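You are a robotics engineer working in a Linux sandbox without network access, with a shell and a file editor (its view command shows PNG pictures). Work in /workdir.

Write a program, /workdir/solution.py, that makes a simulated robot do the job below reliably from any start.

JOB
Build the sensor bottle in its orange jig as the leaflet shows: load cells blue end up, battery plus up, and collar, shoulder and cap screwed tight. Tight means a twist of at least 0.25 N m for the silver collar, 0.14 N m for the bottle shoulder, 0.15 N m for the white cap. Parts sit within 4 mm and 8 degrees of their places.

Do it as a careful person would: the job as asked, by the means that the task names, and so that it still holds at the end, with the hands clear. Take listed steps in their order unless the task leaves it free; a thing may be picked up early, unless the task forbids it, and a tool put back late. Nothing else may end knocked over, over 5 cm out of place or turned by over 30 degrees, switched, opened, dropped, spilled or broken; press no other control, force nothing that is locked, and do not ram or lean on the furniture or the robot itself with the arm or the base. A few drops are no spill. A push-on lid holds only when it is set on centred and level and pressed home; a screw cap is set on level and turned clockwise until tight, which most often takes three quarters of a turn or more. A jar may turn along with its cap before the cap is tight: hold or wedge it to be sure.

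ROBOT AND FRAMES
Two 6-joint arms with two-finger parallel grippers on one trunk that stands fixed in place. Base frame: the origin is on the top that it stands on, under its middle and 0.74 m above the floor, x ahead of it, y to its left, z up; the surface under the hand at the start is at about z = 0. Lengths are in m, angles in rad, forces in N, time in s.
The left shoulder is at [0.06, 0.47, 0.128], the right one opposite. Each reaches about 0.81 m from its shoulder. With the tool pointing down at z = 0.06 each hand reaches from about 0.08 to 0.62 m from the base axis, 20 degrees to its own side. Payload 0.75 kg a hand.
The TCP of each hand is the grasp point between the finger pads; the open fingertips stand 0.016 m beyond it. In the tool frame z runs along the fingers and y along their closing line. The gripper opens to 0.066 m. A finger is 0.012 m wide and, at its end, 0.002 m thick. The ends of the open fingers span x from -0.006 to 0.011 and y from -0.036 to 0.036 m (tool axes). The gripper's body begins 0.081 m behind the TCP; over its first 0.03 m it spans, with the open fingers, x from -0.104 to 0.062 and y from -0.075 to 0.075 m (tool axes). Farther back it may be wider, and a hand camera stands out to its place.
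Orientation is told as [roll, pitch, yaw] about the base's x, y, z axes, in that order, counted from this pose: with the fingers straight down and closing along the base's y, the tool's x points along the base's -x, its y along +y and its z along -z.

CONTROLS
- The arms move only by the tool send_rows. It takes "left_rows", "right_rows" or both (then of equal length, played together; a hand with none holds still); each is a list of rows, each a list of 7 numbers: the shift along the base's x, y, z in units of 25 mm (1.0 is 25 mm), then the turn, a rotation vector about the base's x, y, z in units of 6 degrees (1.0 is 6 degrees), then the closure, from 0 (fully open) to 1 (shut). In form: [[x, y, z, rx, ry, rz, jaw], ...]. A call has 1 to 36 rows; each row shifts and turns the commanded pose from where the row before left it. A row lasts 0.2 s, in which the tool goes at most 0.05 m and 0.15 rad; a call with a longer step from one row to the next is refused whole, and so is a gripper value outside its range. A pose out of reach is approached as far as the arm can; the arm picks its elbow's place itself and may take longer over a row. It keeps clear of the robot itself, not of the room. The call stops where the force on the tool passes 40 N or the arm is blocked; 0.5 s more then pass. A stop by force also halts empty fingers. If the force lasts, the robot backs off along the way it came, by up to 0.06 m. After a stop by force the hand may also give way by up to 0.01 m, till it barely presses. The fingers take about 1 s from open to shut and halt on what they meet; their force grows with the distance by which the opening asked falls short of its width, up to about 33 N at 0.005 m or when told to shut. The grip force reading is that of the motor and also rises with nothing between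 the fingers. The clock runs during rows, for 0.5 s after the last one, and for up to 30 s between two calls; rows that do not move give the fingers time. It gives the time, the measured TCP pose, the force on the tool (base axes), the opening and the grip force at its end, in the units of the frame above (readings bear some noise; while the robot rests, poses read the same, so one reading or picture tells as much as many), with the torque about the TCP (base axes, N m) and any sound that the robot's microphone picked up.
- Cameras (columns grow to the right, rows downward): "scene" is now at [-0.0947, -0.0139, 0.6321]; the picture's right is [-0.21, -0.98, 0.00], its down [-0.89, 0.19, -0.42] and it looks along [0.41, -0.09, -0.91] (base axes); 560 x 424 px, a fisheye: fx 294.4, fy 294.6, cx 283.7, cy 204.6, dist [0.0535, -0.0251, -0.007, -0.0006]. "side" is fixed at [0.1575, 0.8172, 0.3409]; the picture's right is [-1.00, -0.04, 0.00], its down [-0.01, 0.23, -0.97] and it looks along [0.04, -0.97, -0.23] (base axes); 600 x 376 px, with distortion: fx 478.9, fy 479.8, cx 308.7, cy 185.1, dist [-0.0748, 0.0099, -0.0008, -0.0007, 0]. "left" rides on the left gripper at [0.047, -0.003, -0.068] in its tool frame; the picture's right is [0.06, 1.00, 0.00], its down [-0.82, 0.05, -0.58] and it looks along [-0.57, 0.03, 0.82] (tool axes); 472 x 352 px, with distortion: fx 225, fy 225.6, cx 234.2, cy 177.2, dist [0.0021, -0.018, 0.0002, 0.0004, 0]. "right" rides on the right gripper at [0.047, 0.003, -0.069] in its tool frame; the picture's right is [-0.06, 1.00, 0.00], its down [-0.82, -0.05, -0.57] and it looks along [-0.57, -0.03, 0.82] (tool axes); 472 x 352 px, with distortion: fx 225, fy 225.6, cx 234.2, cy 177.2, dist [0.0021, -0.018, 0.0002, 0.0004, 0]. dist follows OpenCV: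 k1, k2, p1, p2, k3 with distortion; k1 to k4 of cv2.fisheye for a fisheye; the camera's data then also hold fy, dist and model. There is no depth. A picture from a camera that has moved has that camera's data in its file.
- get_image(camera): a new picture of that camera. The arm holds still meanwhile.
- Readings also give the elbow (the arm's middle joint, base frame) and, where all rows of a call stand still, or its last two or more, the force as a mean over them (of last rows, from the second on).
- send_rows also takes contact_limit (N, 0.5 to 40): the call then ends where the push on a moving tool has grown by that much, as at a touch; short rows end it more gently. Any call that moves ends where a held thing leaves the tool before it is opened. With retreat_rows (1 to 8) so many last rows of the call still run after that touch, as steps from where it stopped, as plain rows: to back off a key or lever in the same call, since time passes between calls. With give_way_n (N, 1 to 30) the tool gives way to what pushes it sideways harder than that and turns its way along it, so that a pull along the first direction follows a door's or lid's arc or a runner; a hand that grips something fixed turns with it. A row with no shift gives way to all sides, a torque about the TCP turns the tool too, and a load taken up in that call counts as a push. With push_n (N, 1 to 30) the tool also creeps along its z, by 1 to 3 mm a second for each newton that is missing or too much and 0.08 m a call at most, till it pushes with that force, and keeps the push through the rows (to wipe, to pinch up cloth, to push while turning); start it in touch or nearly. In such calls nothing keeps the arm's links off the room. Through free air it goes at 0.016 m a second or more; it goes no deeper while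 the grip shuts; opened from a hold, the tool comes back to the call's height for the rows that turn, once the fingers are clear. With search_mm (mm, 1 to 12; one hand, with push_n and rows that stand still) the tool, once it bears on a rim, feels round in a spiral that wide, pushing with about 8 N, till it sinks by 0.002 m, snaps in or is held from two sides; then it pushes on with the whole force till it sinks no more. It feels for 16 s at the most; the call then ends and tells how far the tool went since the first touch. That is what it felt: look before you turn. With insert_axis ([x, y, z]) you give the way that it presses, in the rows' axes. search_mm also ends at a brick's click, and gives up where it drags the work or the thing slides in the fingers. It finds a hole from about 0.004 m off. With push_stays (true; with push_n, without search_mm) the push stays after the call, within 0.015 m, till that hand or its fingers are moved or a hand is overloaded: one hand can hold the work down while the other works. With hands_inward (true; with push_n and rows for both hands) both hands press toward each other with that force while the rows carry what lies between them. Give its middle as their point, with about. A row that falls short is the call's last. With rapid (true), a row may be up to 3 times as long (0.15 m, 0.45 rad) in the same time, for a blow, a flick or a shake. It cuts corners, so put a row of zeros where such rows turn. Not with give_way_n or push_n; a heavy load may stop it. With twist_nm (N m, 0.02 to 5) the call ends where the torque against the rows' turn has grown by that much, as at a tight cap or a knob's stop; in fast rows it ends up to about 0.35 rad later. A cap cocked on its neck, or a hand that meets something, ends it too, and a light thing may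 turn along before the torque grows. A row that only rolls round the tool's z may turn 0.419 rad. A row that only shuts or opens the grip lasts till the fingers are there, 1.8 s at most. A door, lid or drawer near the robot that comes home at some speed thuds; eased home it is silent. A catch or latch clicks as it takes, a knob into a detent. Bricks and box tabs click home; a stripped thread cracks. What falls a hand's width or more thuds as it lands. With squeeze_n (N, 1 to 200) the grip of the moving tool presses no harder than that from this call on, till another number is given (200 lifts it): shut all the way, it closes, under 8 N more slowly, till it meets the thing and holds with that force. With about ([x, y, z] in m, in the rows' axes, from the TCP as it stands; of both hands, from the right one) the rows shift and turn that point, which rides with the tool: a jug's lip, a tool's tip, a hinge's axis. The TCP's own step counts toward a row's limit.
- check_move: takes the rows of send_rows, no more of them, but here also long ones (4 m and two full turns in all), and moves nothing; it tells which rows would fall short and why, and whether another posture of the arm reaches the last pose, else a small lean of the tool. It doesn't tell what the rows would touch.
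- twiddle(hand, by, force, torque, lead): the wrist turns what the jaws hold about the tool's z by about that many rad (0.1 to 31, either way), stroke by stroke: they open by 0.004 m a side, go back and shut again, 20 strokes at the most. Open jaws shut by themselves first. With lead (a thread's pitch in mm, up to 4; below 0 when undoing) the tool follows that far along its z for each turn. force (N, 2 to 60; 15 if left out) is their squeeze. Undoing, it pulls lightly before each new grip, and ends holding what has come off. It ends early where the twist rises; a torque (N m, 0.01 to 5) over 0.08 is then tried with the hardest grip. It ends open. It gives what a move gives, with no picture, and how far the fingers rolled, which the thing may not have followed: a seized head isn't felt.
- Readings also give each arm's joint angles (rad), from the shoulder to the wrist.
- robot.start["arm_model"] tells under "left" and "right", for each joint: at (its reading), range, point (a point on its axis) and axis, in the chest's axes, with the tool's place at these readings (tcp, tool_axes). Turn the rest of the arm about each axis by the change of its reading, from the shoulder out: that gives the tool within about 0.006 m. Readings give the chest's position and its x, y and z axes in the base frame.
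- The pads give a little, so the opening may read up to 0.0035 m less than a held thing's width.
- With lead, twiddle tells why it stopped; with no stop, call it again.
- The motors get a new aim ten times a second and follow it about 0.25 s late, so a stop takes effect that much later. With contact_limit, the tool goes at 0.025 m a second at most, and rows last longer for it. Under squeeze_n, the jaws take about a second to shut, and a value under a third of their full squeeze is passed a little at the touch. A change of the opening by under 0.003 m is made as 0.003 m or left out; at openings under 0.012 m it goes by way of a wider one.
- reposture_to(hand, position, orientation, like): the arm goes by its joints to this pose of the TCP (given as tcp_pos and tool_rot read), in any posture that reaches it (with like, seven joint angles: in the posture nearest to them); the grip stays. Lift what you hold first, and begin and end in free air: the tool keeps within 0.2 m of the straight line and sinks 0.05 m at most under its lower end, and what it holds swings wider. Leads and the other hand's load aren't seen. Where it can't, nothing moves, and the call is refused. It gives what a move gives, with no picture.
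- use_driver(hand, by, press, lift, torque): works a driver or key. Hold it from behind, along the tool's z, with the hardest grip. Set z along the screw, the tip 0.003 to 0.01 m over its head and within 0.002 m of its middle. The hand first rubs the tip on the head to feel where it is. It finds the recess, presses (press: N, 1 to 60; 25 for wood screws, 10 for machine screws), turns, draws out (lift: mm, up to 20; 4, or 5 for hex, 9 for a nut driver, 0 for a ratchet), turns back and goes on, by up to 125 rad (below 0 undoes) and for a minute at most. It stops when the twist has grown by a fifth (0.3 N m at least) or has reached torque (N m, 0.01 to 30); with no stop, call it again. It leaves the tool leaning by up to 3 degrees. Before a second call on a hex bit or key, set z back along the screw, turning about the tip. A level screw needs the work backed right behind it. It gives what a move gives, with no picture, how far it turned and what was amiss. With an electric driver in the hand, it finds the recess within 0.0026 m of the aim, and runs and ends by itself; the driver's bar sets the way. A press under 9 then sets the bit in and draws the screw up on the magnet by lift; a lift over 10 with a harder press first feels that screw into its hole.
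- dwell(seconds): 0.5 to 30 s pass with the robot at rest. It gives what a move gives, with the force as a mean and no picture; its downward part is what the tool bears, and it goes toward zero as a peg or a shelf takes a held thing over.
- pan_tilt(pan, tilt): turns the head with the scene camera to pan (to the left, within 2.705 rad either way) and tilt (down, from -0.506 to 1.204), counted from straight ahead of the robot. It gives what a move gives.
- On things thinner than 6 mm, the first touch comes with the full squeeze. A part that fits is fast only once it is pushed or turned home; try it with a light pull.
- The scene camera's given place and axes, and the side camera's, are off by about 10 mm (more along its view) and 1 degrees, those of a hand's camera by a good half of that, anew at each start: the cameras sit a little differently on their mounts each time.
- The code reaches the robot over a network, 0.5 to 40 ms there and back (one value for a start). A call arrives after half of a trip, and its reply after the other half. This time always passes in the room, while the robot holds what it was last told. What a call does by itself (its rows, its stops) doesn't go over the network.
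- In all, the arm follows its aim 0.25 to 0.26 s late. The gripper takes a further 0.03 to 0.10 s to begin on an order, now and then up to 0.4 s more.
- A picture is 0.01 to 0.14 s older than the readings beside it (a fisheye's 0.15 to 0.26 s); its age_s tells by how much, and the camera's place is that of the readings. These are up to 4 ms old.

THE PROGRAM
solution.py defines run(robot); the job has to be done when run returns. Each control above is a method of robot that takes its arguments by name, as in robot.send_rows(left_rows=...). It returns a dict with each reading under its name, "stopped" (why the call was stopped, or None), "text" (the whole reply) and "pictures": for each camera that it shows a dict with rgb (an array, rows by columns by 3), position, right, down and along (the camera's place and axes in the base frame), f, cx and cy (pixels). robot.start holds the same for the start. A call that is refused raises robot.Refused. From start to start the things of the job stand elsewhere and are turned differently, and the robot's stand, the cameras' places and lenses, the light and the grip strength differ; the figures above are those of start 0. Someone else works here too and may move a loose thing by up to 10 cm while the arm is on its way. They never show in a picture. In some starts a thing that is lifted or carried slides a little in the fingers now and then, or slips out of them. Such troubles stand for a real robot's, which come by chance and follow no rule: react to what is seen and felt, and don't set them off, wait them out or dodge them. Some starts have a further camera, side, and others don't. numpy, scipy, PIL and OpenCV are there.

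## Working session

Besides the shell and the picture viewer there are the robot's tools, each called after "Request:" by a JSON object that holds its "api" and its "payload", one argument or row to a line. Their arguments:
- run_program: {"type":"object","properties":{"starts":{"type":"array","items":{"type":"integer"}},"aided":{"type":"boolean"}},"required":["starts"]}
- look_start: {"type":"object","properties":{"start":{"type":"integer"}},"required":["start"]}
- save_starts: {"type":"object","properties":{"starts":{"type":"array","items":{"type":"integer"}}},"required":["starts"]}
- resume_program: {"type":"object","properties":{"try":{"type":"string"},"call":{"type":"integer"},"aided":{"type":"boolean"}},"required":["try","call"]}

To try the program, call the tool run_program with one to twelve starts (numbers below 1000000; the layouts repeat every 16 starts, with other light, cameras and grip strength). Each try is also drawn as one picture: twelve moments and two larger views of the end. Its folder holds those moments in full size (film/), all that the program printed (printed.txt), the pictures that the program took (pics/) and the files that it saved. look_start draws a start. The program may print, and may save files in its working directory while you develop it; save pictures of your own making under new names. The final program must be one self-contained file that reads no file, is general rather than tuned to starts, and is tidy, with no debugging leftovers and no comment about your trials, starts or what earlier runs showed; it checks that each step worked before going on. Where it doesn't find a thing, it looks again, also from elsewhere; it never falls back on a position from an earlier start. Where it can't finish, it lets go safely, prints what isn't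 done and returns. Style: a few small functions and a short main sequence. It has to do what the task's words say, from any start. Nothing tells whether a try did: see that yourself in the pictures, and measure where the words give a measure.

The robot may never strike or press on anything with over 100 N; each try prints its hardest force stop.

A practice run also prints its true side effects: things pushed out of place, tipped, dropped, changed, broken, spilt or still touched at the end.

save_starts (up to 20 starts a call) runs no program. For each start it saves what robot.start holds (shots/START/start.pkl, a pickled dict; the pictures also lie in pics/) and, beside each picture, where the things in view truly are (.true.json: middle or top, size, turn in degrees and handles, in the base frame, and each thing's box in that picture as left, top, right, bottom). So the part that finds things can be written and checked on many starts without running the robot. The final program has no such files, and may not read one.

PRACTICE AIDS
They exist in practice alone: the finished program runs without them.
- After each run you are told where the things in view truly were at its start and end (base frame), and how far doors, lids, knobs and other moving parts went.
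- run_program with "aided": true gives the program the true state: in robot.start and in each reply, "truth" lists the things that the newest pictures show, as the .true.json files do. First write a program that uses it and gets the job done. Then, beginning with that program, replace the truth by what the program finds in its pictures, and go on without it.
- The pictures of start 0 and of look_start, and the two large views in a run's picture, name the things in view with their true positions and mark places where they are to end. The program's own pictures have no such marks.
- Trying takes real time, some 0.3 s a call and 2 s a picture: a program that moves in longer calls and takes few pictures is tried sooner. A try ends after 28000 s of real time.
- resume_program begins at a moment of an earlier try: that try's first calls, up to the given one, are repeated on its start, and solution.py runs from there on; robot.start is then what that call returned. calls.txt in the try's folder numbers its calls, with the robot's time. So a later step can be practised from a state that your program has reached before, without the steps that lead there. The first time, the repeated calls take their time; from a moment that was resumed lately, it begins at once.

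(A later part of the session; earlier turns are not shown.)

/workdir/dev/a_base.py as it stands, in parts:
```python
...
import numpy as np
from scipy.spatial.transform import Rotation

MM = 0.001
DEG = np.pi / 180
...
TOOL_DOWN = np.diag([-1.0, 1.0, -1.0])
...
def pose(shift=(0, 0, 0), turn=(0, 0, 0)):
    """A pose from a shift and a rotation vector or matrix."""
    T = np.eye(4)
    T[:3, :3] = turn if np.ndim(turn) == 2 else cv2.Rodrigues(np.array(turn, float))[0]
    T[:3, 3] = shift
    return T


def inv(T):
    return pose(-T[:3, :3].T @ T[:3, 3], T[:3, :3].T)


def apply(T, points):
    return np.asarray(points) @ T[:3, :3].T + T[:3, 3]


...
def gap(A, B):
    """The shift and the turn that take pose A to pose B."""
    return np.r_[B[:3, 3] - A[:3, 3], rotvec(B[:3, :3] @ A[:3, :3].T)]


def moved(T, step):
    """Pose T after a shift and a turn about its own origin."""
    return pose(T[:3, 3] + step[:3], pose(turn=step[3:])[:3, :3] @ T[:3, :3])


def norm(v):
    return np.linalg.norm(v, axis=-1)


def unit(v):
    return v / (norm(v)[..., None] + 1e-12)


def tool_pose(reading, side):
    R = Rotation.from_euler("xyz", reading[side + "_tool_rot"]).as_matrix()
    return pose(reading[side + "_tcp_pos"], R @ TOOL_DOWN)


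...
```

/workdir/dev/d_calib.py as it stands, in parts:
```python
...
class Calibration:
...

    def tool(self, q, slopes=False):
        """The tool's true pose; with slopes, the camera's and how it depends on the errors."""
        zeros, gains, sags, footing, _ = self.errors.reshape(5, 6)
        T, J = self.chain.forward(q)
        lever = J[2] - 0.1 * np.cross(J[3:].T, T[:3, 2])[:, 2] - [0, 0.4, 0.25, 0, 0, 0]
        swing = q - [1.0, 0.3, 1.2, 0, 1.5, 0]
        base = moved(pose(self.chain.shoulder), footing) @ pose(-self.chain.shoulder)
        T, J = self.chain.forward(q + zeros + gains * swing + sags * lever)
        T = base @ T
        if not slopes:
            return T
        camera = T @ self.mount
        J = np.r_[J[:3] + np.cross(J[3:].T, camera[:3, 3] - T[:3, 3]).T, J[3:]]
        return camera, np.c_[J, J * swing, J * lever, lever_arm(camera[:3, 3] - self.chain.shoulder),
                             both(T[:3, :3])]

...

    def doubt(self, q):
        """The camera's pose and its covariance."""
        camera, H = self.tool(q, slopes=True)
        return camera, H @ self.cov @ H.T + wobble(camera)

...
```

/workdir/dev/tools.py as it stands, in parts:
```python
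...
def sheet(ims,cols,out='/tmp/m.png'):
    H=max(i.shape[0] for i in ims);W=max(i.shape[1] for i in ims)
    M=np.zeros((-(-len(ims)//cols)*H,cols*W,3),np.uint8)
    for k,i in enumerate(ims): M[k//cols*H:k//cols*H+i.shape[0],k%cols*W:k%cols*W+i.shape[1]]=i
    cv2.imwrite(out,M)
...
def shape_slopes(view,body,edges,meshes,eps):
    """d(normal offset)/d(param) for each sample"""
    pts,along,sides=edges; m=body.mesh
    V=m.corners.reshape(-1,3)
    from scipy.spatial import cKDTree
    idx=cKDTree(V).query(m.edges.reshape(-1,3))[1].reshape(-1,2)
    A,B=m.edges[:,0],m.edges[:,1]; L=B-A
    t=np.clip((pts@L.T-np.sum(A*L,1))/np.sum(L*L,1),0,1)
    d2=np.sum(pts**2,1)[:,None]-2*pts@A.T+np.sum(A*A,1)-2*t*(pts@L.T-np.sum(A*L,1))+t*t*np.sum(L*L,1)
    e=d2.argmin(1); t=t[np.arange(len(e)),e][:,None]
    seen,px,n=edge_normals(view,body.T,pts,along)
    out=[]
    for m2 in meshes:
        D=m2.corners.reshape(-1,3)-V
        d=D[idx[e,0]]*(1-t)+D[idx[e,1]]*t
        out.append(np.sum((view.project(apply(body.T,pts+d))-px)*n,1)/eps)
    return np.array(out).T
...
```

```bash
cd /workdir; mkdir -p dev/old; cp dev/*.py dev/old/; python - <<'E'
s=open('/workdir/dev/a_base.py').read()
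s=s.replace("from scipy.spatial.transform import Rotation","from scipy.spatial import cKDTree\nfrom scipy.spatial.transform import Rotation")
i=s.index("def tool_pose(")
s=s[:i]+'''def raised(T, height):
    return pose(Z * height) @ T


def angle_about(axis, a, b):
    """The turn about the axis that takes direction a toward direction b."""
    return np.arctan2(axis @ np.cross(a, b), a @ b - (a @ axis) * (b @ axis))


def tool_pose(reading, side):
    R = Rotation.from_euler("xyz", reading[side + "_tool_rot"]).as_matrix()
    return pose(reading[side + "_tcp_pos"], R @ TOOL_DOWN)


class Chain:
    """The kinematics of one arm."""

    def __init__(self, start, side):
        model = start["arm_model"][side]
        used = [i for i, axis in enumerate(model["axis"]) if any(axis)]
        chest = np.array(start["chest position"])
        self.zero = np.array(model["at"])[used]
        self.range = np.array(model["range"])[used]
        self.points = np.array(model["point"])[used] + chest
        self.axes = unit(np.array(model["axis"])[used])
        R = Rotation.from_matrix(np.array(model["tool_axes"]).T).as_matrix()
        self.tool = pose(model["tcp"] + chest, R)
        self.shoulder = self.points[1]

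    def links(self, q):
        """How the links have moved from where the model tells them."""
        T, result = np.eye(4), []
        for axis, point, angle in zip(self.axes, self.points, q - self.zero):
            link = pose(turn=axis * angle)
            link[:3, 3] = point - link[:3, :3] @ point
            T = T @ link
            result.append(T)
        return np.array(result)

    def forward(self, q):
        return self.links(q)[-1] @ self.tool

    def joint_axes(self, q):
        """A point on each joint's axis, and its direction."""
        links = self.links(q)
        return (np.einsum("nij,nj->ni", links[:, :3, :3], self.points) + links[:, :3, 3],
                np.einsum("nij,nj->ni", links[:, :3, :3], self.axes))

    def jacobian(self, q, point):
        """How each joint shifts this point of the tool, and turns the tool."""
        points, axes = self.joint_axes(q)
        return np.c_[np.cross(axes, point - points), axes].T

    def inverse(self, goal):
        """The joint angles for this pose of the tool, or None."""
        def turned(*joints):
            return np.linalg.multi_dot([np.eye(3)] + [pose(turn=axes[i] * turns[i])[:3, :3] for i in joints])

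        axes, turns, z = self.axes, np.zeros(6), self.tool[:3, 2]
        shoulder, elbow, wrist = self.points[[1, 2, 4]]
        whole = goal @ inv(self.tool)
        upper, fore, reach = elbow - shoulder, wrist - elbow, apply(whole, wrist) - shoulder
        bend = (reach @ reach - upper @ upper - fore @ fore) / (2 * norm(upper) * norm(fore))
        if abs(bend) >= 1:
            return None
        turns[0] = angle_about(axes[0], wrist - shoulder, reach)
        turns[2] = np.arccos(bend) - angle_about(axes[2], upper, fore)
        turns[1] = angle_about(axes[1], upper + turned(2) @ fore, reach @ turned(0))
        rest = turned(0, 1, 2).T @ whole[:3, :3]
        turns[3] = angle_about(axes[3], z, rest @ z)
        turns[4] = angle_about(axes[4], z, rest @ z @ turned(3))
        turns[5] = angle_about(axes[5], axes[4], rest @ axes[4] @ turned(3, 4))
        return (self.zero + turns + np.pi) % (2 * np.pi) - np.pi
'''
open('/workdir/dev/a_base.py','w').write(s)

s=open('/workdir/dev/d_calib.py').read()
i=s.index("    def tool(self"); j=s.index("    def doubt(")
s=s[:i]+'''    def drivers(self, q):
        """What the gain and the sag of each joint are multiplied with."""
        weight = apply(self.chain.forward(q), [0, 0, -0.1])
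        return q - [1.0, 0.3, 1.2, 0, 1.5, 0], self.chain.jacobian(q, weight)[2] + [0, 0.4, 0.25, 0, 0, 0]

    def tool(self, q):
        """The tool's true pose at these joint readings."""
        zeros, gains, sags, footing, _ = self.errors.reshape(5, 6)
        swing, load = self.drivers(q)
        base = moved(pose(self.chain.shoulder), footing) @ pose(-self.chain.shoulder)
        return base @ self.chain.forward(q + zeros + gains * swing + sags * load)

    def joints(self, goal, rounds=3):
        """The joint readings at which the tool truly has this pose, or None."""
        q = np.array([1.0, 0.2, 1.2, 0, 1.5, 0])
        offset = self.errors[:6]
        for _ in range(rounds):
            q = self.chain.inverse(goal)
        return q

'''+s[j:]
open('/tmp/d_try.py','w').write(s)
E
python - <<'E'
exec(open('/workdir/dev/a_base.py').read())
import pickle,time
st=pickle.load(open('/workdir/shots/3/start.pkl','rb'))
rng=np.random.default_rng(0)
for side in ('left','right'):
    ch=Chain(st,side); E=[]; t=time.time()
    for i in range(300):
        q=rng.uniform([-.5,-.8,.2,-2,.2,-3],[2,1,2.4,2,2.1,3])
        T=ch.forward(q); r=ch.inverse(T); E.append(np.abs(r-q).max())
        if E[-1]>0.01: print(q,r)
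    print(np.median(E),np.max(E),(time.time()-t)/300, ch.inverse(tool_pose(st,side)), st[side+'_joint angles'])
    q=np.array([1.0,0.3,1.2,0,1.5,0]); print(ch.jacobian(q,apply(ch.forward(q),[0,0,-.1]))[2])
E
```

```text
[ 1.09240422 -0.31438392  0.29014175 -1.93388946  1.74521345  2.47653346] [-2.05015903 -0.17055679  0.28964136  1.19472121  1.71186236  2.38692575]
[ 0.5113796  -0.44267652  0.3996567   0.32132954  0.76752265  1.03196927] [-2.63005608 -0.15089907  0.39957556 -2.87175874  0.96465496  1.1105404 ]
[ 1.7202958  -0.39343503  0.47402035 -0.84667697  1.31363382  0.32454301] [-1.42199256 -0.2740903   0.47452915  2.33022643  1.503873    0.11469688]
[ 1.65175352 -0.35513587  0.51074243  0.6802474   1.55777522 -1.99768243] [-1.45900306 -0.34906088  0.51186581 -2.46869641  1.80786218 -1.79756619]
[ 0.92671196 -0.63107872  1.06103694 -1.70503595  1.10471723 -0.42876235] [-2.21727052 -0.61709391  1.06144256  1.86834135  1.18221567 -1.39377809]
[-0.2630583  -0.79118105  0.91042577  1.96297887  0.70292074  1.98416559] [ 2.87877941 -0.30810407  0.91060325 -2.06039352  0.74527575  3.10763862]
[-0.14249479 -0.77527185  1.15456069  1.04878869  1.36689882 -1.05512175] [ 2.99964252 -0.56529144  1.15502193 -2.05178349  1.86297767 -0.21276003]
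[-0.21180262  0.4045667   0.21451675 -1.26862848  0.99966897 -0.72978372] [-0.21180262  0.39884895  0.22615413 -1.27110081  0.9978175  -0.72369187]
[ 1.87533753 -0.74504227  0.34544257 -1.88873638  1.46529481 -1.67860385] [-1.26637894  0.20392654  0.34780907  1.27311969  1.41958437 -1.82504218]
[ 1.39749751 -0.66430027  1.03487034 -0.69260881  1.28381951  0.91831931] [-1.74479551 -0.55781462  1.03490147  2.4242946   1.94555903  0.37817371]
[ 0.99826764 -0.74908525  0.94758454 -1.9991132   1.11682148  0.64800399] [-2.14351964 -0.38692134  0.94782281  1.6100688   0.95784613 -0.2244549 ]
[-0.37626448 -0.32048163  0.34566607 -1.83376605  1.25018807 -1.89699068] [ 2.76452643 -0.22069189  0.34773842  1.36218444  1.21516444 -2.05444699]
[ 1.50243099 -0.36096148  0.33475816  0.40729952  0.4783503  -2.68309966] [-1.63810734 -0.16885681  0.33552404 -2.81696803  0.61098012 -2.58751173]
[ 1.78157416 -0.52398841  0.77242895  0.5854129   1.62154413 -2.6979823 ] [-1.35710851 -0.43884387  0.77285392 -2.45251997  2.09644609 -2.33957341]
[ 1.46433831 -0.27163083  0.32396877 -1.05179169  1.23729926  2.26606355] [-1.67846789 -0.24671745  0.32336349  2.1253942   1.30418642  2.14990385]
[ 1.89847011 -0.50575867  0.39440898 -0.77964336  1.42112685 -1.38234849] [-1.24308077 -0.08355129  0.39623316  2.37426164  1.56573565 -1.52357999]
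[ 0.85005743 -0.67095058  0.96389669  0.25255421  2.05450915  1.70190988] [-2.29098736 -0.48097928  0.9638362  -2.4857408   2.77267684  2.20521029]
[-0.31200678 -0.75416104  0.67366642 -1.45525501  1.70942239 -2.09022201] [ 2.8294244  -0.11091235  0.67421626  1.60954628  1.7481863  -2.57766635]
[ 0.91529937 -0.75106102  0.72817522  1.89875623  0.35395989 -2.14979464] [-2.22641458 -0.16807362  0.72862299 -2.4333377   0.53010855 -0.86715413]
[-0.36969669 -0.39913438  0.38330243 -1.39747502  0.43734778 -0.76020672] [ 2.77216223 -0.17876257  0.38416287  2.09924095  0.50356934 -1.1571515 ]
[ 0.09543463 -0.79206404  0.27240666  1.96021446  0.66577452 -2.75503439] [-3.04617777  0.3234773   0.27404486 -1.2764529   0.64087413 -2.63487643]
[ 0.87693378 -0.75007143  0.65596856 -0.20841281  1.19524337 -2.24814966] [-2.2643867  -0.09753801  0.65653086  2.94817571  1.65212268 -2.34152957]
[ 1.65308262 -0.77814029  0.62712835  1.90058108  1.2932419  -2.20968529] [-1.48847544 -0.04124192  0.62804549 -1.38829883  1.18188961 -1.76364609]
[-0.14445531 -0.4516378   0.23341876  0.7531144   2.08041013 -2.45039438] [ 2.99769573  0.01997703  0.23864249 -2.37175483  2.1109587  -2.4177126 ]
[ 0.60803309 -0.70016781  0.90462023  1.6523381   1.33741275 -2.41090865] [-2.53328249 -0.39359105  0.90524169 -1.66429282  1.34315886 -1.67459746]
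[ 1.46860628 -0.67354629  0.90245228 -0.48328198  1.90891963  0.87801647] [-1.67320867 -0.417656    0.90247819  2.32829906  2.49395091  0.34943604]
[ 1.95822396  0.93106824  0.2065475  -1.68881938  1.48989188 -1.6919003 ] [ 1.9582764   0.92212675  0.22460562 -1.68821122  1.49156906 -1.68293127]
[ 0.51915123 -0.32782908  0.36219733  1.89307716  1.28818977 -0.9841979 ] [-2.62187251 -0.22988209  0.36442929 -1.29935452  1.23881321 -0.81493074]
[ 0.72289776 -0.59562359  0.27377764 -0.60721609  1.78959787 -0.17900997] [-2.41881765  0.12517387  0.27673681  2.52340756  1.85486607 -0.22647131]
[ 0.93509741 -0.60127997  0.77026331  1.16602149  0.92053687  2.56926706] [-2.2056939  -0.35933796  0.77042535 -2.2528118   1.23130712  3.13290989]
0.0012077806322873252 4.332093926646149 0.00046825567881266276 [9.10476134e-01 3.53913340e-01 9.67081651e-01 1.14488722e-03
 1.84305727e+00 9.02919595e-01] [0.911, 0.354, 0.0, 0.967, 0.0, 1.843, 0.904]
[-0.00000000e+00 -4.58877749e-01 -3.13281735e-01 -3.81994921e-05
 -1.40448004e-02 -1.51119845e-06]
[-0.29482508  0.25667982  0.20906362  0.92688438  0.90025862 -1.42304578] [-0.29486197  0.24949237  0.22363477  0.93341679  0.8961549  -1.43173289]
[ 0.73019608 -0.74508272  1.09280503 -0.03369684  1.82698415  1.06527395] [-2.41222145 -0.53424931  1.09280944  3.06039777  2.73213034  0.99883274]
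[ 0.38069389 -0.46825801  0.29948164 -0.68594997  0.31936976 -1.9445653 ] [-2.76053968 -0.02653395  0.30041851  2.61626126  0.40674132 -2.11614213]
[ 0.58397236 -0.74428229  0.67881138  0.85954446  0.41000092  2.95046936] [-2.55755184 -0.1255454   0.67873546 -2.71120463  0.81286779 -2.82222682]
[ 0.616985   -0.78440391  0.33280536  0.72791075  1.51558535  0.45125596] [-2.52481696  0.2566495   0.33388878 -2.41347832  1.61901256  0.54369236]
[-0.24507725 -0.32788105  0.41691127  1.65532585  0.21593438 -0.89393053] [ 2.89312526 -0.28277369  0.4171884  -2.31722077  0.29527247 -0.03533138]
[ 0.64047946  0.38436208  0.20083179 -1.83229236  1.19199651 -1.80575876] [ 0.64026427  0.37460844  0.22045715 -1.83431303  1.19504405 -1.79605596]
[ 0.48342204 -0.58665634  0.3784239  -0.12083999  0.45829386 -1.39724774] [-2.65813921  0.01355318  0.3795359   3.05453791  0.64241541 -1.43597695]
[ 0.23163566 -0.63048642  1.00459824  1.51841493  0.25361772  2.24985746] [-2.90812436 -0.56155615  1.00446458 -2.80429889  0.86072399 -2.74338529]
[-0.35461855 -0.72443894  0.39052744 -1.30266631  1.62615843  0.99089841] [2.78691155 0.13975595 0.39080003 1.82372924 1.6767846  0.80034886]
[ 0.68583383 -0.65149502  0.91155027  0.36871849  1.83812578 -1.62880543] [-2.45538459 -0.44880083  0.91196681 -2.53228899  2.48741623 -1.22482452]
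[ 0.34678251 -0.76174487  1.30196873  1.47653734  0.35998556 -0.55948529] [-2.79952543 -0.72401848  1.3019484  -2.74971478  1.18033445  0.75893532]
[ 1.0775427  -0.77321512  1.38615497 -0.11974569  0.72955398  0.69369622] [ 1.08524827 -0.77325026  1.38626778 -0.13099414  0.72981493  0.70032105]
[-0.33154501 -0.67711665  0.76070606 -0.23704642  1.20134203 -1.1752676 ] [ 2.81006628 -0.27417736  0.76144543  2.91836052  1.75799025 -1.30449503]
[ 0.33081005 -0.79322835  0.95049411  1.34095739  0.35234908  2.50111579] [-2.81061505 -0.34534137  0.95037153 -2.69574741  0.89742559 -2.74573285]
[ 0.41909928 -0.54190193  0.52621125  1.86207338  0.33063799 -2.25672346] [-2.72276998 -0.17700989  0.52642211 -2.18719887  0.39197794 -1.2951793 ]
[ 1.17817814 -0.71179571  0.59522731  0.4989522   1.00276189 -1.18732993] [-1.96356515 -0.07581309  0.59615135 -2.71535759  1.36535448 -0.99435367]
[ 1.11228554 -0.61060151  0.40936914 -1.41376398  1.28357147 -1.0859633 ] [-2.02918334  0.00653888  0.41125938  1.78773632  1.32397372 -1.30696995]
[ 0.97703062 -0.60744143  0.39444943 -0.74695508  0.36887882 -0.72952372] [-2.16444952  0.01853501  0.39539367  2.64082573  0.53315503 -1.00143847]
[-0.47102097 -0.63125769  0.52886712  1.92854139  1.46809283  0.84055622] [ 2.67070402 -0.09003148  0.5288084  -1.2643444   1.35759294  1.16241897]
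[ 1.77259089 -0.56597933  0.30943927  0.8467378   0.53477716 -1.2138892 ] [-1.36926884  0.06085449  0.31132394 -2.41862008  0.61682209 -1.06549094]
[ 0.78671332 -0.58180554  0.47518288  0.28191581  1.58821429 -0.83059409] [-2.35503523 -0.08715538  0.47661617 -2.84571304  1.85930326 -0.74910927]
[-0.2609881  -0.57862266  0.26897095  0.42243692  1.66764249 -0.0610152 ] [ 2.88034945  0.11264705  0.27290295 -2.71400009  1.73633515 -0.02931427]
[ 0.32079674 -0.68808848  0.69198441  0.4150997   0.29160341  2.82794788] [-2.82070051 -0.19474862  0.69188305 -2.97462194  0.77720488  3.1075563 ]
[ 1.98928871 -0.54582891  0.31070015 -0.32082744  0.7049953  -2.00817861] [-1.15213595  0.03959543  0.31230045  2.85898997  0.81721394 -2.05988415]
0.001242277365413269 5.772696177136969 0.0004688175519307454 [1.05977182e+00 3.54760450e-01 8.83231665e-01 1.40542190e-03
 1.92513062e+00 1.05241111e+00] [1.059, 0.354, 0.0, 0.887, 0.002, 1.923, 1.052]
[ 0.00000000e+00 -4.58882410e-01 -3.13389277e-01  1.52303025e-05
 -1.40914025e-02 -1.44709793e-06]
```

```bash
cd /workdir; python - <<'E'
s=open('/workdir/dev/a_base.py').read()
s=s.replace('''    def inverse(self, goal):
        """The joint angles for this pose of the tool, or None."""
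''','''    def inverse(self, goal, forward=None, rounds=3):
        """The joint angles at which forward() gives this pose of the tool, or None."""
        aim = goal
        for _ in range(rounds - 1):
            q = self.ideal_inverse(aim)
            if q is None:
                return None
            aim = goal @ inv((forward or self.forward)(q)) @ aim
        return self.ideal_inverse(aim)

    def ideal_inverse(self, goal):
''')
open('/workdir/dev/a_base.py','w').write(s)
E
cat > dev/d_calib.py <<'E'


# ---------------------------------------------------------------- where a hand truly is

class Calibration:
    """Learns one arm's errors from the camera poses that pictures of fixed things give.

    The errors: joint zeros (6), joint gains (6), sag under gravity (6), the arm's footing (6)
    and the camera's mount (6).
    """

    SPREAD = np.r_[[0.04] * 6, [0.008] * 6, [0.03] * 6, 0.015, 0.015, 0.003, 0.003, 0.003, 0.02,
                   [0.001] * 3, [0.008] * 3]

    def __init__(self, chain, mount):
        self.chain, self.first_mount = chain, mount
        self.errors, self.cov, self.sightings = np.zeros(30), np.diag(self.SPREAD ** 2), []

    @property
    def mount(self):
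        return moved(self.first_mount, self.errors[24:])

    @property
    def footing(self):
        return moved(pose(self.chain.shoulder), self.errors[18:24]) @ pose(-self.chain.shoulder)

    def drivers(self, q):
        """What the gain and the sag of each joint are multiplied with."""
        weight = apply(self.chain.forward(q), [0, 0, -0.1])
        return q - [1.0, 0.3, 1.2, 0, 1.5, 0], self.chain.jacobian(q, weight)[2] + [0, 0.4, 0.25, 0, 0, 0]

    def tool(self, q):
        """The tool's true pose at these joint readings."""
        zeros, gains, sags = self.errors[:18].reshape(3, 6)
        swing, load = self.drivers(q)
        return self.footing @ self.chain.forward(q + zeros + gains * swing + sags * load)

    def joints(self, goal, rounds=3):
        """The joint readings at which the tool truly has this pose, or None."""
        back, zeros = inv(self.footing), self.errors[:6]
        q = self.chain.inverse(back @ goal, lambda q: back @ self.tool(q - zeros), rounds)
        return None if q is None else q - zeros

    def camera(self, q):
        """The camera's pose, and how it depends on the errors."""
        tool = self.tool(q)
        camera = tool @ self.mount
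        swing, load = self.drivers(q)
        J = self.chain.jacobian(q + self.errors[:6], camera[:3, 3])
        return camera, np.c_[J, J * swing, J * load, lever_arm(camera[:3, 3] - self.chain.shoulder),
                             both(tool[:3, :3])]

    def doubt(self, q):
        """The camera's pose and its covariance."""
        camera, H = self.camera(q)
        return camera, H @ self.cov @ H.T + wobble(camera)

    def learn(self, q, camera, cov):
        self.sightings.append((q, camera, np.linalg.inv(cov + wobble(camera))))
        for _ in range(3):
            lhs, rhs = np.diag(self.SPREAD ** -2), -self.errors / self.SPREAD ** 2
            for q, camera, weight in self.sightings:
                expected, H = self.camera(q)
                miss = gap(expected, camera)
                weight = weight / max(1.0, miss @ weight @ miss / 40) if len(self.sightings) > 4 else weight
                lhs, rhs = lhs + H.T @ weight @ H, rhs + H.T @ weight @ miss
            self.cov = np.linalg.inv(lhs)
            self.errors = self.errors + self.cov @ rhs


def both(R):
    """Turns a shift and a rotation vector together."""
    return np.kron(np.eye(2), R)


def lever_arm(offset):
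    """Carries a shift and turn over to a point at this offset."""
    A = np.eye(6)
    A[:3, 3:] = np.cross(np.eye(3), offset).T
    return A


def spread(shift, turn, axes=np.eye(3)):
    """A pose's covariance from its likely errors in mm and degrees along the given axes."""
    sigma = np.r_[np.ones(3) * shift * MM, np.ones(3) * turn * DEG]
    return both(axes) @ np.diag(sigma ** 2) @ both(axes).T


def wobble(camera):
    """What no calibration explains: play in the joints and noise in the readings."""
    A = lever_arm(-0.1 * camera[:3, 2])
    return A @ spread(0.35, 0.12) @ A.T
E
python - <<'E'
exec(open('/workdir/dev/tools.py').read())
import time
st=pickle.load(open('/workdir/shots/3/start.pkl','rb'))
rng=np.random.default_rng(0)
ch=Chain(st,'left'); cal=Calibration(ch,np.eye(4)); cal.errors=rng.normal(size=30)*cal.SPREAD
for rounds in (1,2,3,4):
    E=[];t=time.time()
    for i in range(100):
        q=rng.uniform([-.5,-.3,.5,-2,.3,-3],[2,1,2.4,2,2.1,3]); T=cal.tool(q); r=cal.joints(T,rounds); 
        if r is not None: E.append(norm(gap(cal.tool(r),T)[:3]))
    print(rounds,np.median(E)*1e3,np.max(E)*1e3,(time.time()-t)/100,len(E))
print(lever_arm(np.array([1,0,0]))@[0,0,0,0,0,1])
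E
```

```text
1 3.790239340355747 10.412261656192081 0.0012616658210754395 100
2 0.05386334102785966 0.20398184424730093 0.002156710624694824 100
3 0.001237516294312129 0.005794631623639274 0.0026649880409240724 100
4 1.2704127879949598e-05 8.578804291042912e-05 0.0034098744392395018 100
[0. 1. 0. 0. 0. 1.]
```

```bash
cd /workdir; cat > dev/t_servo.py <<'E'

import pickle
UNITS = np.r_[[0.025] * 3, [6 * DEG] * 3]
def run(robot):
    side='right'; ch=Chain(robot.start,side); log=[]
    q=ch.inverse(tool_pose(robot.start,side)); st=dict(aim=q.copy(),q=q)
    def send(aims,tag,**kw):
        P=[ch.forward(a) for a in [st['aim'],*aims]]
        rows=[list(gap(a,b)/UNITS)+[0.0] for a,b in zip(P,P[1:])]
        r=robot.send_rows(right_rows=rows,**kw)
        st['aim']=np.array(aims[-1]); st['q']=ch.inverse(tool_pose(r,side))
        log.append((tag,st['aim'].copy(),st['q'].copy(),r['right_force'],r['right_wrist_torque'],r['clock']))
    q0=np.array([1.0,0.2,1.2,0.3,1.5,0.2])
    send(list(np.linspace(q,q0,15)[1:]),'go')
    step=np.array([1,1,1,2,1,1.5])*0.0007
    for sg in (1,-1,1):
        for i in range(32): send([st['aim']+sg*step],'ramp')
    rng=np.random.default_rng(0); B=np.array([6,6,6,18,6,9])*1e-3
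    for name,amps in (('d1',[1.8,-1.6,1.4,-1.2,1.0,-0.8,0.6,0]),('d2',[1.5,1.5,-1.35,-1.35,1.2,1.2,-1.05,-1.05,0.9,0.9,-.75,-.75,.6,.6,0]),('d3',[2.5,-2.3,2.1,-1.9,1.7,-1.5,1.35,-1.2,1.05,-.9,.75,-.6,0])):
        for i in range(10):
            c=q0+rng.uniform(-1,1,6)*0.01
            send([c+a*B for a in amps],name)
    for i in range(30):
        s=rng.choice([-1,1],6); c=st['aim']+s*B*rng.uniform(2.5,4,6)
        send(list(np.linspace(st['aim'],c,4)[1:]),'big')
    pickle.dump(log,open('log.pkl','wb'))
E
cat dev/a_base.py dev/t_servo.py > solution.py
```

```text
(no output)
```

Request:
{"api": "run_program", "payload": {
  "starts": [0,1]
}}

```text
start 0: the program ran to its end; ended at 199 s after 157 calls; force stops 0; side effects: none; picture: runs/007_start0/film.png
truly, at the start (base frame, m): load cell middle [0.225, 0.277, 0.038], turned 0.0 degrees; black grip pad middle [0.281, 0.277, 0.051], turned 180.0 degrees; load cell middle [0.225, 0.222, 0.038], turned 0.0 degrees; black grip pad middle [0.281, 0.222, 0.051], turned 180.0 degrees; load cell middle [0.225, 0.167, 0.038], turned 0.0 degrees; black grip pad middle [0.281, 0.167, 0.051], turned 180.0 degrees; load cell middle [0.225, 0.112, 0.038], turned 0.0 degrees; black grip pad middle [0.281, 0.112, 0.051], turned 180.0 degrees; brass weight middle [0.32, -0.125, 0.062], turned -90.0 degrees; purple sensor board middle [0.304, -0.31, 0.007], turned -175.0 degrees; yellow battery middle [0.205, -0.256, 0.011], turned 74.0 degrees; teal light ring middle [0.118, -0.112, 0.005], turned 55.0 degrees; silver collar middle [0.147, 0.007, 0.015], turned 7.0 degrees; bottle shoulder middle [0.362, -0.014, 0.025], turned 66.0 degrees; white cap middle [0.192, -0.125, 0.009], turned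 -129.0 degrees; bottle frame middle [0.255, -0.02, 0.066], turned -90.0 degrees
truly, at the end (base frame, m): load cell middle [0.225, 0.277, 0.038], turned 0.0 degrees; black grip pad middle [0.281, 0.277, 0.051], turned 180.0 degrees; load cell middle [0.225, 0.222, 0.038], turned 0.0 degrees; black grip pad middle [0.281, 0.222, 0.051], turned 180.0 degrees; load cell middle [0.225, 0.167, 0.038], turned 0.0 degrees; black grip pad middle [0.281, 0.167, 0.051], turned 180.0 degrees; load cell middle [0.225, 0.112, 0.038], turned 0.0 degrees; black grip pad middle [0.281, 0.112, 0.051], turned 180.0 degrees; brass weight middle [0.32, -0.125, 0.062], turned -90.0 degrees; purple sensor board middle [0.304, -0.31, 0.007], turned -175.0 degrees; yellow battery middle [0.205, -0.256, 0.011], turned 74.0 degrees; teal light ring middle [0.118, -0.112, 0.005], turned 55.0 degrees; silver collar middle [0.147, 0.007, 0.015], turned 7.0 degrees; bottle shoulder middle [0.362, -0.014, 0.025], turned 66.0 degrees; white cap middle [0.192, -0.125, 0.009], turned -129.0 degrees; bottle frame middle [0.255, -0.02, 0.066], turned -90.0 degrees

start 1: the program ran to its end; ended at 195 s after 157 calls; force stops 0; side effects: none; picture: runs/007_start1/film.png
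truly, at the start (base frame, m): load cell middle [0.225, 0.277, 0.038], turned 0.0 degrees; black grip pad middle [0.281, 0.277, 0.051], turned 180.0 degrees; load cell middle [0.225, 0.222, 0.038], turned 0.0 degrees; black grip pad middle [0.281, 0.222, 0.051], turned 180.0 degrees; load cell middle [0.225, 0.167, 0.038], turned 0.0 degrees; black grip pad middle [0.281, 0.167, 0.051], turned 180.0 degrees; load cell middle [0.225, 0.112, 0.038], turned 0.0 degrees; black grip pad middle [0.281, 0.112, 0.051], turned 180.0 degrees; brass weight middle [0.32, -0.125, 0.062], turned -90.0 degrees; purple sensor board middle [0.381, 0.012, 0.007], turned 135.0 degrees; yellow battery middle [0.397, -0.059, 0.011], turned -1.0 degrees; teal light ring middle [0.106, -0.047, 0.005], turned -2.0 degrees; silver collar middle [0.023, -0.248, 0.015], turned 31.0 degrees; bottle shoulder middle [0.269, -0.312, 0.025], turned -138.0 degrees; white cap middle [0.185, -0.118, 0.009], turned 29.0 degrees; bottle frame middle [0.255, -0.02, 0.066], turned -90.0 degrees
truly, at the end (base frame, m): load cell middle [0.225, 0.277, 0.038], turned 0.0 degrees; black grip pad middle [0.281, 0.277, 0.051], turned 180.0 degrees; load cell middle [0.225, 0.222, 0.038], turned 0.0 degrees; black grip pad middle [0.281, 0.222, 0.051], turned 180.0 degrees; load cell middle [0.225, 0.167, 0.038], turned 0.0 degrees; black grip pad middle [0.281, 0.167, 0.051], turned 180.0 degrees; load cell middle [0.225, 0.112, 0.038], turned 0.0 degrees; black grip pad middle [0.281, 0.112, 0.051], turned 180.0 degrees; brass weight middle [0.32, -0.125, 0.062], turned -90.0 degrees; purple sensor board middle [0.381, 0.012, 0.007], turned 135.0 degrees; yellow battery middle [0.397, -0.059, 0.011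], turned -1.0 degrees; teal light ring middle [0.106, -0.047, 0.005], turned -2.0 degrees; silver collar middle [0.023, -0.248, 0.015], turned 31.0 degrees; bottle shoulder middle [0.269, -0.312, 0.025], turned -138.0 degrees; white cap middle [0.185, -0.118, 0.009], turned 29.0 degrees; bottle frame middle [0.255, -0.02, 0.066], turned -90.0 degrees
```

```bash
cd /workdir; cat >> dev/tools.py <<'E'
def plot(series,W=520,H=260,title=''):
    """series: list of (x,y)"""
    im=np.full((H,W,3),255,np.uint8); xs=np.concatenate([np.asarray(s[0],float) for s in series]); ys=np.concatenate([np.asarray(s[1],float) for s in series])
    x0,x1,y0,y1=xs.min(),xs.max()+1e-9,ys.min(),ys.max()+1e-9
    f=lambda x,y:(int(40+(x-x0)/(x1-x0)*(W-50)),int(H-20-(y-y0)/(y1-y0)*(H-40)))
    for y in np.linspace(y0,y1,5): cv2.line(im,f(x0,y),f(x1,y),(220,220,220)); cv2.putText(im,'%.3g'%y,(0,f(x0,y)[1]+4),0,.35,(0,0,0))
    for x in np.linspace(x0,x1,5): cv2.putText(im,'%.3g'%x,(f(x,y0)[0]-12,H-5),0,.35,(0,0,0))
    for k,(x,y) in enumerate(series):
        c=[(200,0,0),(0,0,220),(0,150,0),(0,140,220),(160,0,160),(0,0,0)][k%6]; P=[f(a,b) for a,b in zip(x,y)]
        for a,b in zip(P,P[1:]): cv2.line(im,a,b,c,1,cv2.LINE_AA)
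        for a in P: cv2.circle(im,a,2,c,-1)
    cv2.putText(im,title,(45,12),0,.45,(0,0,0)); return im
E
python - <<'E'
exec(open('/workdir/dev/tools.py').read())
ims=[]; Ls=[pickle.load(open(f'runs/007_start{s}/log.pkl','rb')) for s in (0,1)]
for j in range(6):
    S=[]
    for L in Ls:
        R=[l for l in L if l[0]=='ramp']; S.append(([(l[1][j]-R[0][1][j])*1e3 for l in R],[(l[2][j]-R[0][1][j])*1e3 for l in R]))
    ims.append(plot(S,title='joint %d'%(j+1),H=330))
sheet(ims,3)
for L in Ls:
    for t in ('d1','d2','d3'):
        E=np.array([l[1]-l[2] for l in L if l[0]==t])*1e3; print(t,E.mean(0),E.std(0))
    E=np.array([b[1]-b[2] for a,b in zip(L,L[1:]) if b[0]=='big'])*1e3; S=np.array([np.sign(b[1]-a[1]) for a,b in zip(L,L[1:]) if b[0]=='big'])
    for s in (1,-1): print('big',s,np.array([E[S[:,j]==s,j].mean() for j in range(6)]),np.array([E[S[:,j]==s,j].std() for j in range(6)]))
E
```

```text
d1 [  9.39  -6.24   4.19 -19.75 -12.82   2.01] [0.68 4.68 2.61 2.21 2.12 2.74]
d2 [ 10.08  -4.96   3.73 -20.7  -12.19   1.96] [1.24 3.18 2.26 2.24 3.47 2.  ]
d3 [ 10.32  -6.12   2.77 -16.25  -8.99   2.86] [1.08 4.68 2.53 2.75 2.1  1.85]
big 1 [ 12.12  10.83   2.99 -11.53  -3.85   4.08] [1.44 3.86 4.61 3.27 4.93 4.63]
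big -1 [  3.44  -9.88 -14.54 -20.93  -6.37  -3.74] [1.18 2.32 4.32 2.01 2.93 3.69]
d1 [ 12.05  -7.1    9.04 -22.83 -19.18   4.05] [1.87 4.33 3.94 1.56 2.88 2.46]
d2 [ 12.72  -8.4    6.94 -24.66 -17.96   3.92] [1.22 3.09 3.4  2.47 3.21 1.77]
d3 [ 11.99  -5.23   5.93 -19.89 -13.3    5.68] [1.1  3.47 4.74 1.72 2.43 2.52]
big 1 [ 14.13   8.35   6.5  -14.21  -8.07   5.75] [2.52 3.12 4.74 3.38 6.08 4.82]
big -1 [  5.72 -11.98 -11.95 -23.81 -11.88  -4.32] [1.58 2.58 6.9  2.5  3.61 4.4 ]
```

View /tmp/m.png

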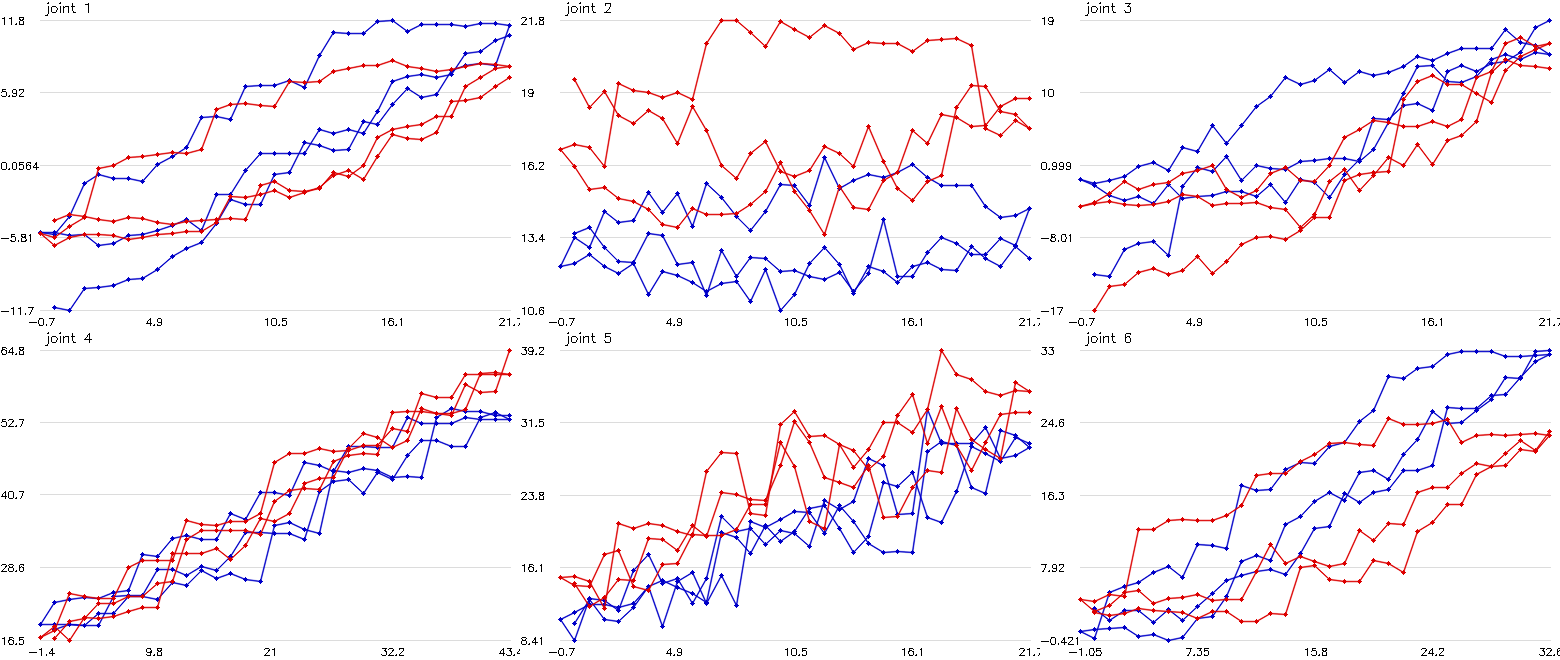

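```bash
cd /workdir; python - <<'E'
s=open('dev/t_servo.py').read()
s=s.replace("r['right_wrist_torque'],r['clock']))","r['right_wrist_torque'],r['clock'],r['right_joint angles'],r['right_tcp_pos'],r['right_tool_rot']))")
s=s[:s.index("    rng=np")]+"""    for i in range(6): send([st['aim']],'still')
    q0=np.array([1.0,0.2,1.2,0.0,1.5,0.2])
    send(list(np.linspace(st['aim'],q0,15)[1:]),'go')
    for j in range(6):
        for sg in (1,-1):
            for i in range(14): send([st['aim']+sg*np.eye(6)[j]*0.003],'single%d'%j)
    pickle.dump(log,open('log.pkl','wb'))
"""
s=s.replace("for sg in (1,-1,1):","for sg in (1,):")
open('dev/t_servo.py','w').write(s)
E
cat dev/a_base.py dev/t_servo.py > solution.py
```

```text
(no output)
```

Request:
{"api": "run_program", "payload": {
  "starts": [0]
}}

```text
start 0: the program ran to its end; ended at 161 s after 208 calls; force stops 0; side effects: none; picture: runs/008_start0/film.png
truly, at the start (base frame, m): load cell middle [0.225, 0.277, 0.038], turned 0.0 degrees; black grip pad middle [0.281, 0.277, 0.051], turned 180.0 degrees; load cell middle [0.225, 0.222, 0.038], turned 0.0 degrees; black grip pad middle [0.281, 0.222, 0.051], turned 180.0 degrees; load cell middle [0.225, 0.167, 0.038], turned 0.0 degrees; black grip pad middle [0.281, 0.167, 0.051], turned 180.0 degrees; load cell middle [0.225, 0.112, 0.038], turned 0.0 degrees; black grip pad middle [0.281, 0.112, 0.051], turned 180.0 degrees; brass weight middle [0.32, -0.125, 0.062], turned -90.0 degrees; purple sensor board middle [0.304, -0.31, 0.007], turned -175.0 degrees; yellow battery middle [0.205, -0.256, 0.011], turned 74.0 degrees; teal light ring middle [0.118, -0.112, 0.005], turned 55.0 degrees; silver collar middle [0.147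, 0.007, 0.015], turned 7.0 degrees; bottle shoulder middle [0.362, -0.014, 0.025], turned 66.0 degrees; white cap middle [0.192, -0.125, 0.009], turned -129.0 degrees; bottle frame middle [0.255, -0.02, 0.066], turned -90.0 degrees
truly, at the end (base frame, m): load cell middle [0.225, 0.277, 0.038], turned 0.0 degrees; black grip pad middle [0.281, 0.277, 0.051], turned 180.0 degrees; load cell middle [0.225, 0.222, 0.038], turned 0.0 degrees; black grip pad middle [0.281, 0.222, 0.051], turned 180.0 degrees; load cell middle [0.225, 0.167, 0.038], turned 0.0 degrees; black grip pad middle [0.281, 0.167, 0.051], turned 180.0 degrees; load cell middle [0.225, 0.112, 0.038], turned 0.0 degrees; black grip pad middle [0.281, 0.112, 0.051], turned 180.0 degrees; brass weight middle [0.32, -0.125, 0.062], turned -90.0 degrees; purple sensor board middle [0.304, -0.31, 0.007], turned -175.0 degrees; yellow battery middle [0.205, -0.256, 0.011], turned 74.0 degrees; teal light ring middle [0.118, -0.112, 0.005], turned 55.0 degrees; silver collar middle [0.147, 0.007, 0.015], turned 7.0 degrees; bottle shoulder middle [0.362, -0.014, 0.025], turned 66.0 degrees; white cap middle [0.192, -0.125, 0.009], turned -129.0 degrees; bottle frame middle [0.255, -0.02, 0.066], turned -90.0 degrees
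```

```bash
cd /workdir; python - <<'E'
exec(open('/workdir/dev/tools.py').read())
np.set_printoptions(precision=1,suppress=True,linewidth=200)
L=pickle.load(open('runs/008_start0/log.pkl','rb'))
a0=L[0][1]
for l in L[:40]:
    raw=np.array(l[6])[[0,1,3,4,5,6]]
    print(l[0],(raw-a0)*1e3,(l[2]-raw)*1e3,np.array(l[7])*1e3,np.array(l[8])*1e3)
ims=[]
for j in range(6):
    R=[l for l in L if l[0]=='single%d'%j]; x=[(l[1][j]-R[0][1][j])*1e3 for l in R]
    raw=np.array([l[6] for l in R])[:,[0,1,3,4,5,6]]
    ims.append(plot([(x,(raw[:,k]-raw[0,k])*1e3) for k in range(6)],title='joint %d'%(j+1),H=300))
sheet(ims,3)
E
```

```text
go [-12.  15. -13.  12.  11.   4.] [ 1.   0.4 -0.9  0.  -0.2  1.9] [262.6 -50.6 273.9] [ 354. -159.  771.]
ramp [-10.  15. -10.  12.  10.   4.] [-0.4 -0.5 -1.3 -0.1 -1.   2. ] [262.3 -50.6 273.5] [ 354. -159.  771.]
ramp [-10.  13. -10.  18.  17.   4.] [-0.5  1.4  0.2  0.9 -0.1 -1.4] [260.2 -51.4 273.1] [ 358. -150.  777.]
ramp [ -9.  13. -10.  18.  15.   4.] [-0.3  0.4  1.5  0.3 -0.5 -1.1] [259.9 -51.1 273.2] [ 358. -152.  777.]
ramp [ -9.  13. -10.  18.  13.   4.] [ 0.5  2.  -2.2  0.1  3.1  0.4] [259.8 -50.6 273.6] [ 358. -152.  777.]
ramp [-7. 13. -8. 18. 11.  4.] [ 0.6  1.  -2.  -0.5  2.5  1.6] [259.1 -50.2 273.4] [ 358. -153.  777.]
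ramp [-7. 13. -6. 23. 15.  4.] [-0.3 -0.4  0.2  0.4 -1.9 -0.3] [258.1 -50.4 273. ] [ 363. -150.  778.]
ramp [-7. 13. -4. 26. 13.  4.] [ 0.   0.5 -2.1 -0.3  0.8  0.4] [257.6 -50.1 272.8] [ 365. -148.  778.]
ramp [-7. 13. -4. 26. 13.  4.] [ 0.8  0.1 -1.2 -0.5  0.1  0.9] [257.3 -50.  272.7] [ 365. -148.  778.]
ramp [-7. 13.  4. 26.  8.  4.] [ 0.4 -0.3  0.7  0.3  0.2  1.1] [257.1 -50.4 269.8] [ 365. -143.  776.]
ramp [-5. 13.  4. 30. 13.  4.] [-1.1 -1.   1.4  0.5 -0.3  1.2] [255.6 -50.8 270. ] [ 368. -138.  778.]
ramp [-5. 13.  4. 32. 13.  6.] [ 0.1 -1.7  2.5  0.2 -1.5  0.2] [254.8 -50.4 270.1] [ 370. -138.  778.]
ramp [-5. 13.  4. 33. 13.  8.] [-0.2 -0.8  0.8  1.7  0.7 -1.3] [254.5 -50.3 270.3] [ 372. -136.  778.]
ramp [-3. 13.  4. 33. 13.  8.] [-0.8  0.  -0.7  1.3  0.9  0.3] [254.1 -49.8 270.4] [ 372. -136.  778.]
ramp [-2. 13.  4. 33. 20. 15.] [ 0.1 -0.2 -0.9  0.4  1.  -1. ] [252.7 -50.7 270.2] [ 370. -128.  777.]
ramp [-2. 13.  4. 33. 20. 15.] [ 0.1 -0.1 -1.3  0.4  1.4 -0.9] [252.7 -50.7 270.3] [ 370. -128.  777.]
ramp [ 0. 13.  4. 33. 20. 15.] [ 0.8 -0.2 -1.1 -0.2 -0.2  0.3] [251.8 -50.  270.3] [ 370. -129.  778.]
ramp [ 2. 13.  4. 33. 22. 18.] [ 0.5 -0.8 -0.2 -0.1 -0.6  0.8] [250.8 -50.1 270.2] [ 370. -126.  777.]
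ramp [ 4. 13.  4. 33. 22. 20.] [-0.1  0.1 -0.3  0.  -0.   0.5] [250.2 -49.8 269.8] [ 370. -124.  777.]
ramp [ 4. 13.  4. 44. 27. 20.] [-0.8 -0.9  1.  -0.4 -1.5 -1.6] [248.2 -49.8 270.4] [ 379. -119.  780.]
ramp [ 4. 13.  4. 44. 27. 20.] [-0.6  0.1 -0.6 -0.1  0.8 -0.5] [248.  -49.8 270.4] [ 379. -117.  780.]
ramp [ 4. 13.  4. 46. 27. 20.] [-0.7  0.1 -0.3 -1.1  0.4 -0.8] [247.9 -49.7 270.4] [ 380. -117.  780.]
ramp [ 4. 13. 10. 46. 24. 20.] [-0.7  0.4 -1.9 -0.  -0.1  0.2] [247.8 -49.5 269. ] [ 381. -115.  778.]
ramp [ 4. 13. 11. 46. 22. 20.] [-0.8  0.7 -2.   0.   0.7 -0.3] [247.9 -49.4 268.6] [ 381. -115.  778.]
ramp [ 5. 13. 13. 46. 20. 20.] [ 0.4  0.8 -1.3 -0.3 -0.5  0.8] [247.2 -48.8 267.8] [ 381. -115.  778.]
ramp [ 5. 13. 13. 49. 31. 25.] [ 1.   1.5 -1.4  0.6  0.4  0.2] [245.1 -50.2 267.3] [ 382. -101.  779.]
ramp [ 5. 13. 13. 49. 31. 25.] [ 1.2  1.3 -1.1  0.6  0.3  0.4] [245.  -50.2 267.3] [ 382. -101.  779.]
ramp [ 7. 13. 13. 49. 31. 27.] [ 0.   1.3 -1.2  0.4  0.  -0.8] [244.7 -50.  267.3] [ 382. -101.  779.]
ramp [ 9. 15. 13. 49. 29. 29.] [ 0.7  0.2 -1.7 -0.   0.8 -0.5] [243.9 -49.2 267.1] [ 382. -101.  779.]
ramp [ 9. 15. 15. 58. 25. 29.] [ 0.7 -0.3 -2.1 -0.4  1.4 -0.3] [242.7 -48.1 267.5] [ 391. -101.  778.]
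ramp [ 9. 15. 15. 58. 29. 29.] [ 0.5 -0.3 -1.7  0.2 -0.3  0.4] [242.4 -48.5 267.3] [391. -98. 778.]
ramp [11. 15. 15. 58. 29. 30.] [-0.6 -0.9 -0.1  0.1 -1.5 -0. ] [242.  -48.4 267.1] [391. -98. 778.]
ramp [12. 15. 18. 58. 27. 32.] [-0.9 -0.2 -1.5  0.6  0.9 -1.1] [241.5 -48.4 266.3] [391. -95. 778.]
still [12. 15. 18. 58. 29. 34.] [ 0.6  0.5 -2.5 -1.1  1.4  0.6] [241.  -48.5 266.1] [389. -92. 777.]
still [12. 15. 18. 58. 29. 34.] [ 1.1  0.9 -3.2 -1.2  1.4  1.1] [240.9 -48.3 266.1] [389. -92. 777.]
still [12. 15. 18. 58. 29. 34.] [ 1.1  0.9 -2.7 -1.2  1.1  1. ] [240.9 -48.3 266. ] [389. -92. 777.]
still [12. 15. 18. 58. 29. 34.] [ 1.2  1.3 -2.7 -1.   1.5  1.3] [240.8 -48.3 265.8] [389. -91. 777.]
still [12. 15. 18. 58. 29. 34.] [ 1.2  1.2 -2.3 -1.   1.2  1.1] [240.8 -48.3 265.7] [389. -91. 777.]
still [12. 15. 18. 58. 29. 34.] [ 1.4  1.  -1.6 -1.   0.7  1.2] [240.7 -48.3 265.6] [389. -91. 777.]
go [  -9.   15.   -1. -270.   13.  -15.] [-0.1 -0.7  0.5 -0.3  0.2  1.4] [307.5 -81.3 260.3] [  70. -206.  798.]
```

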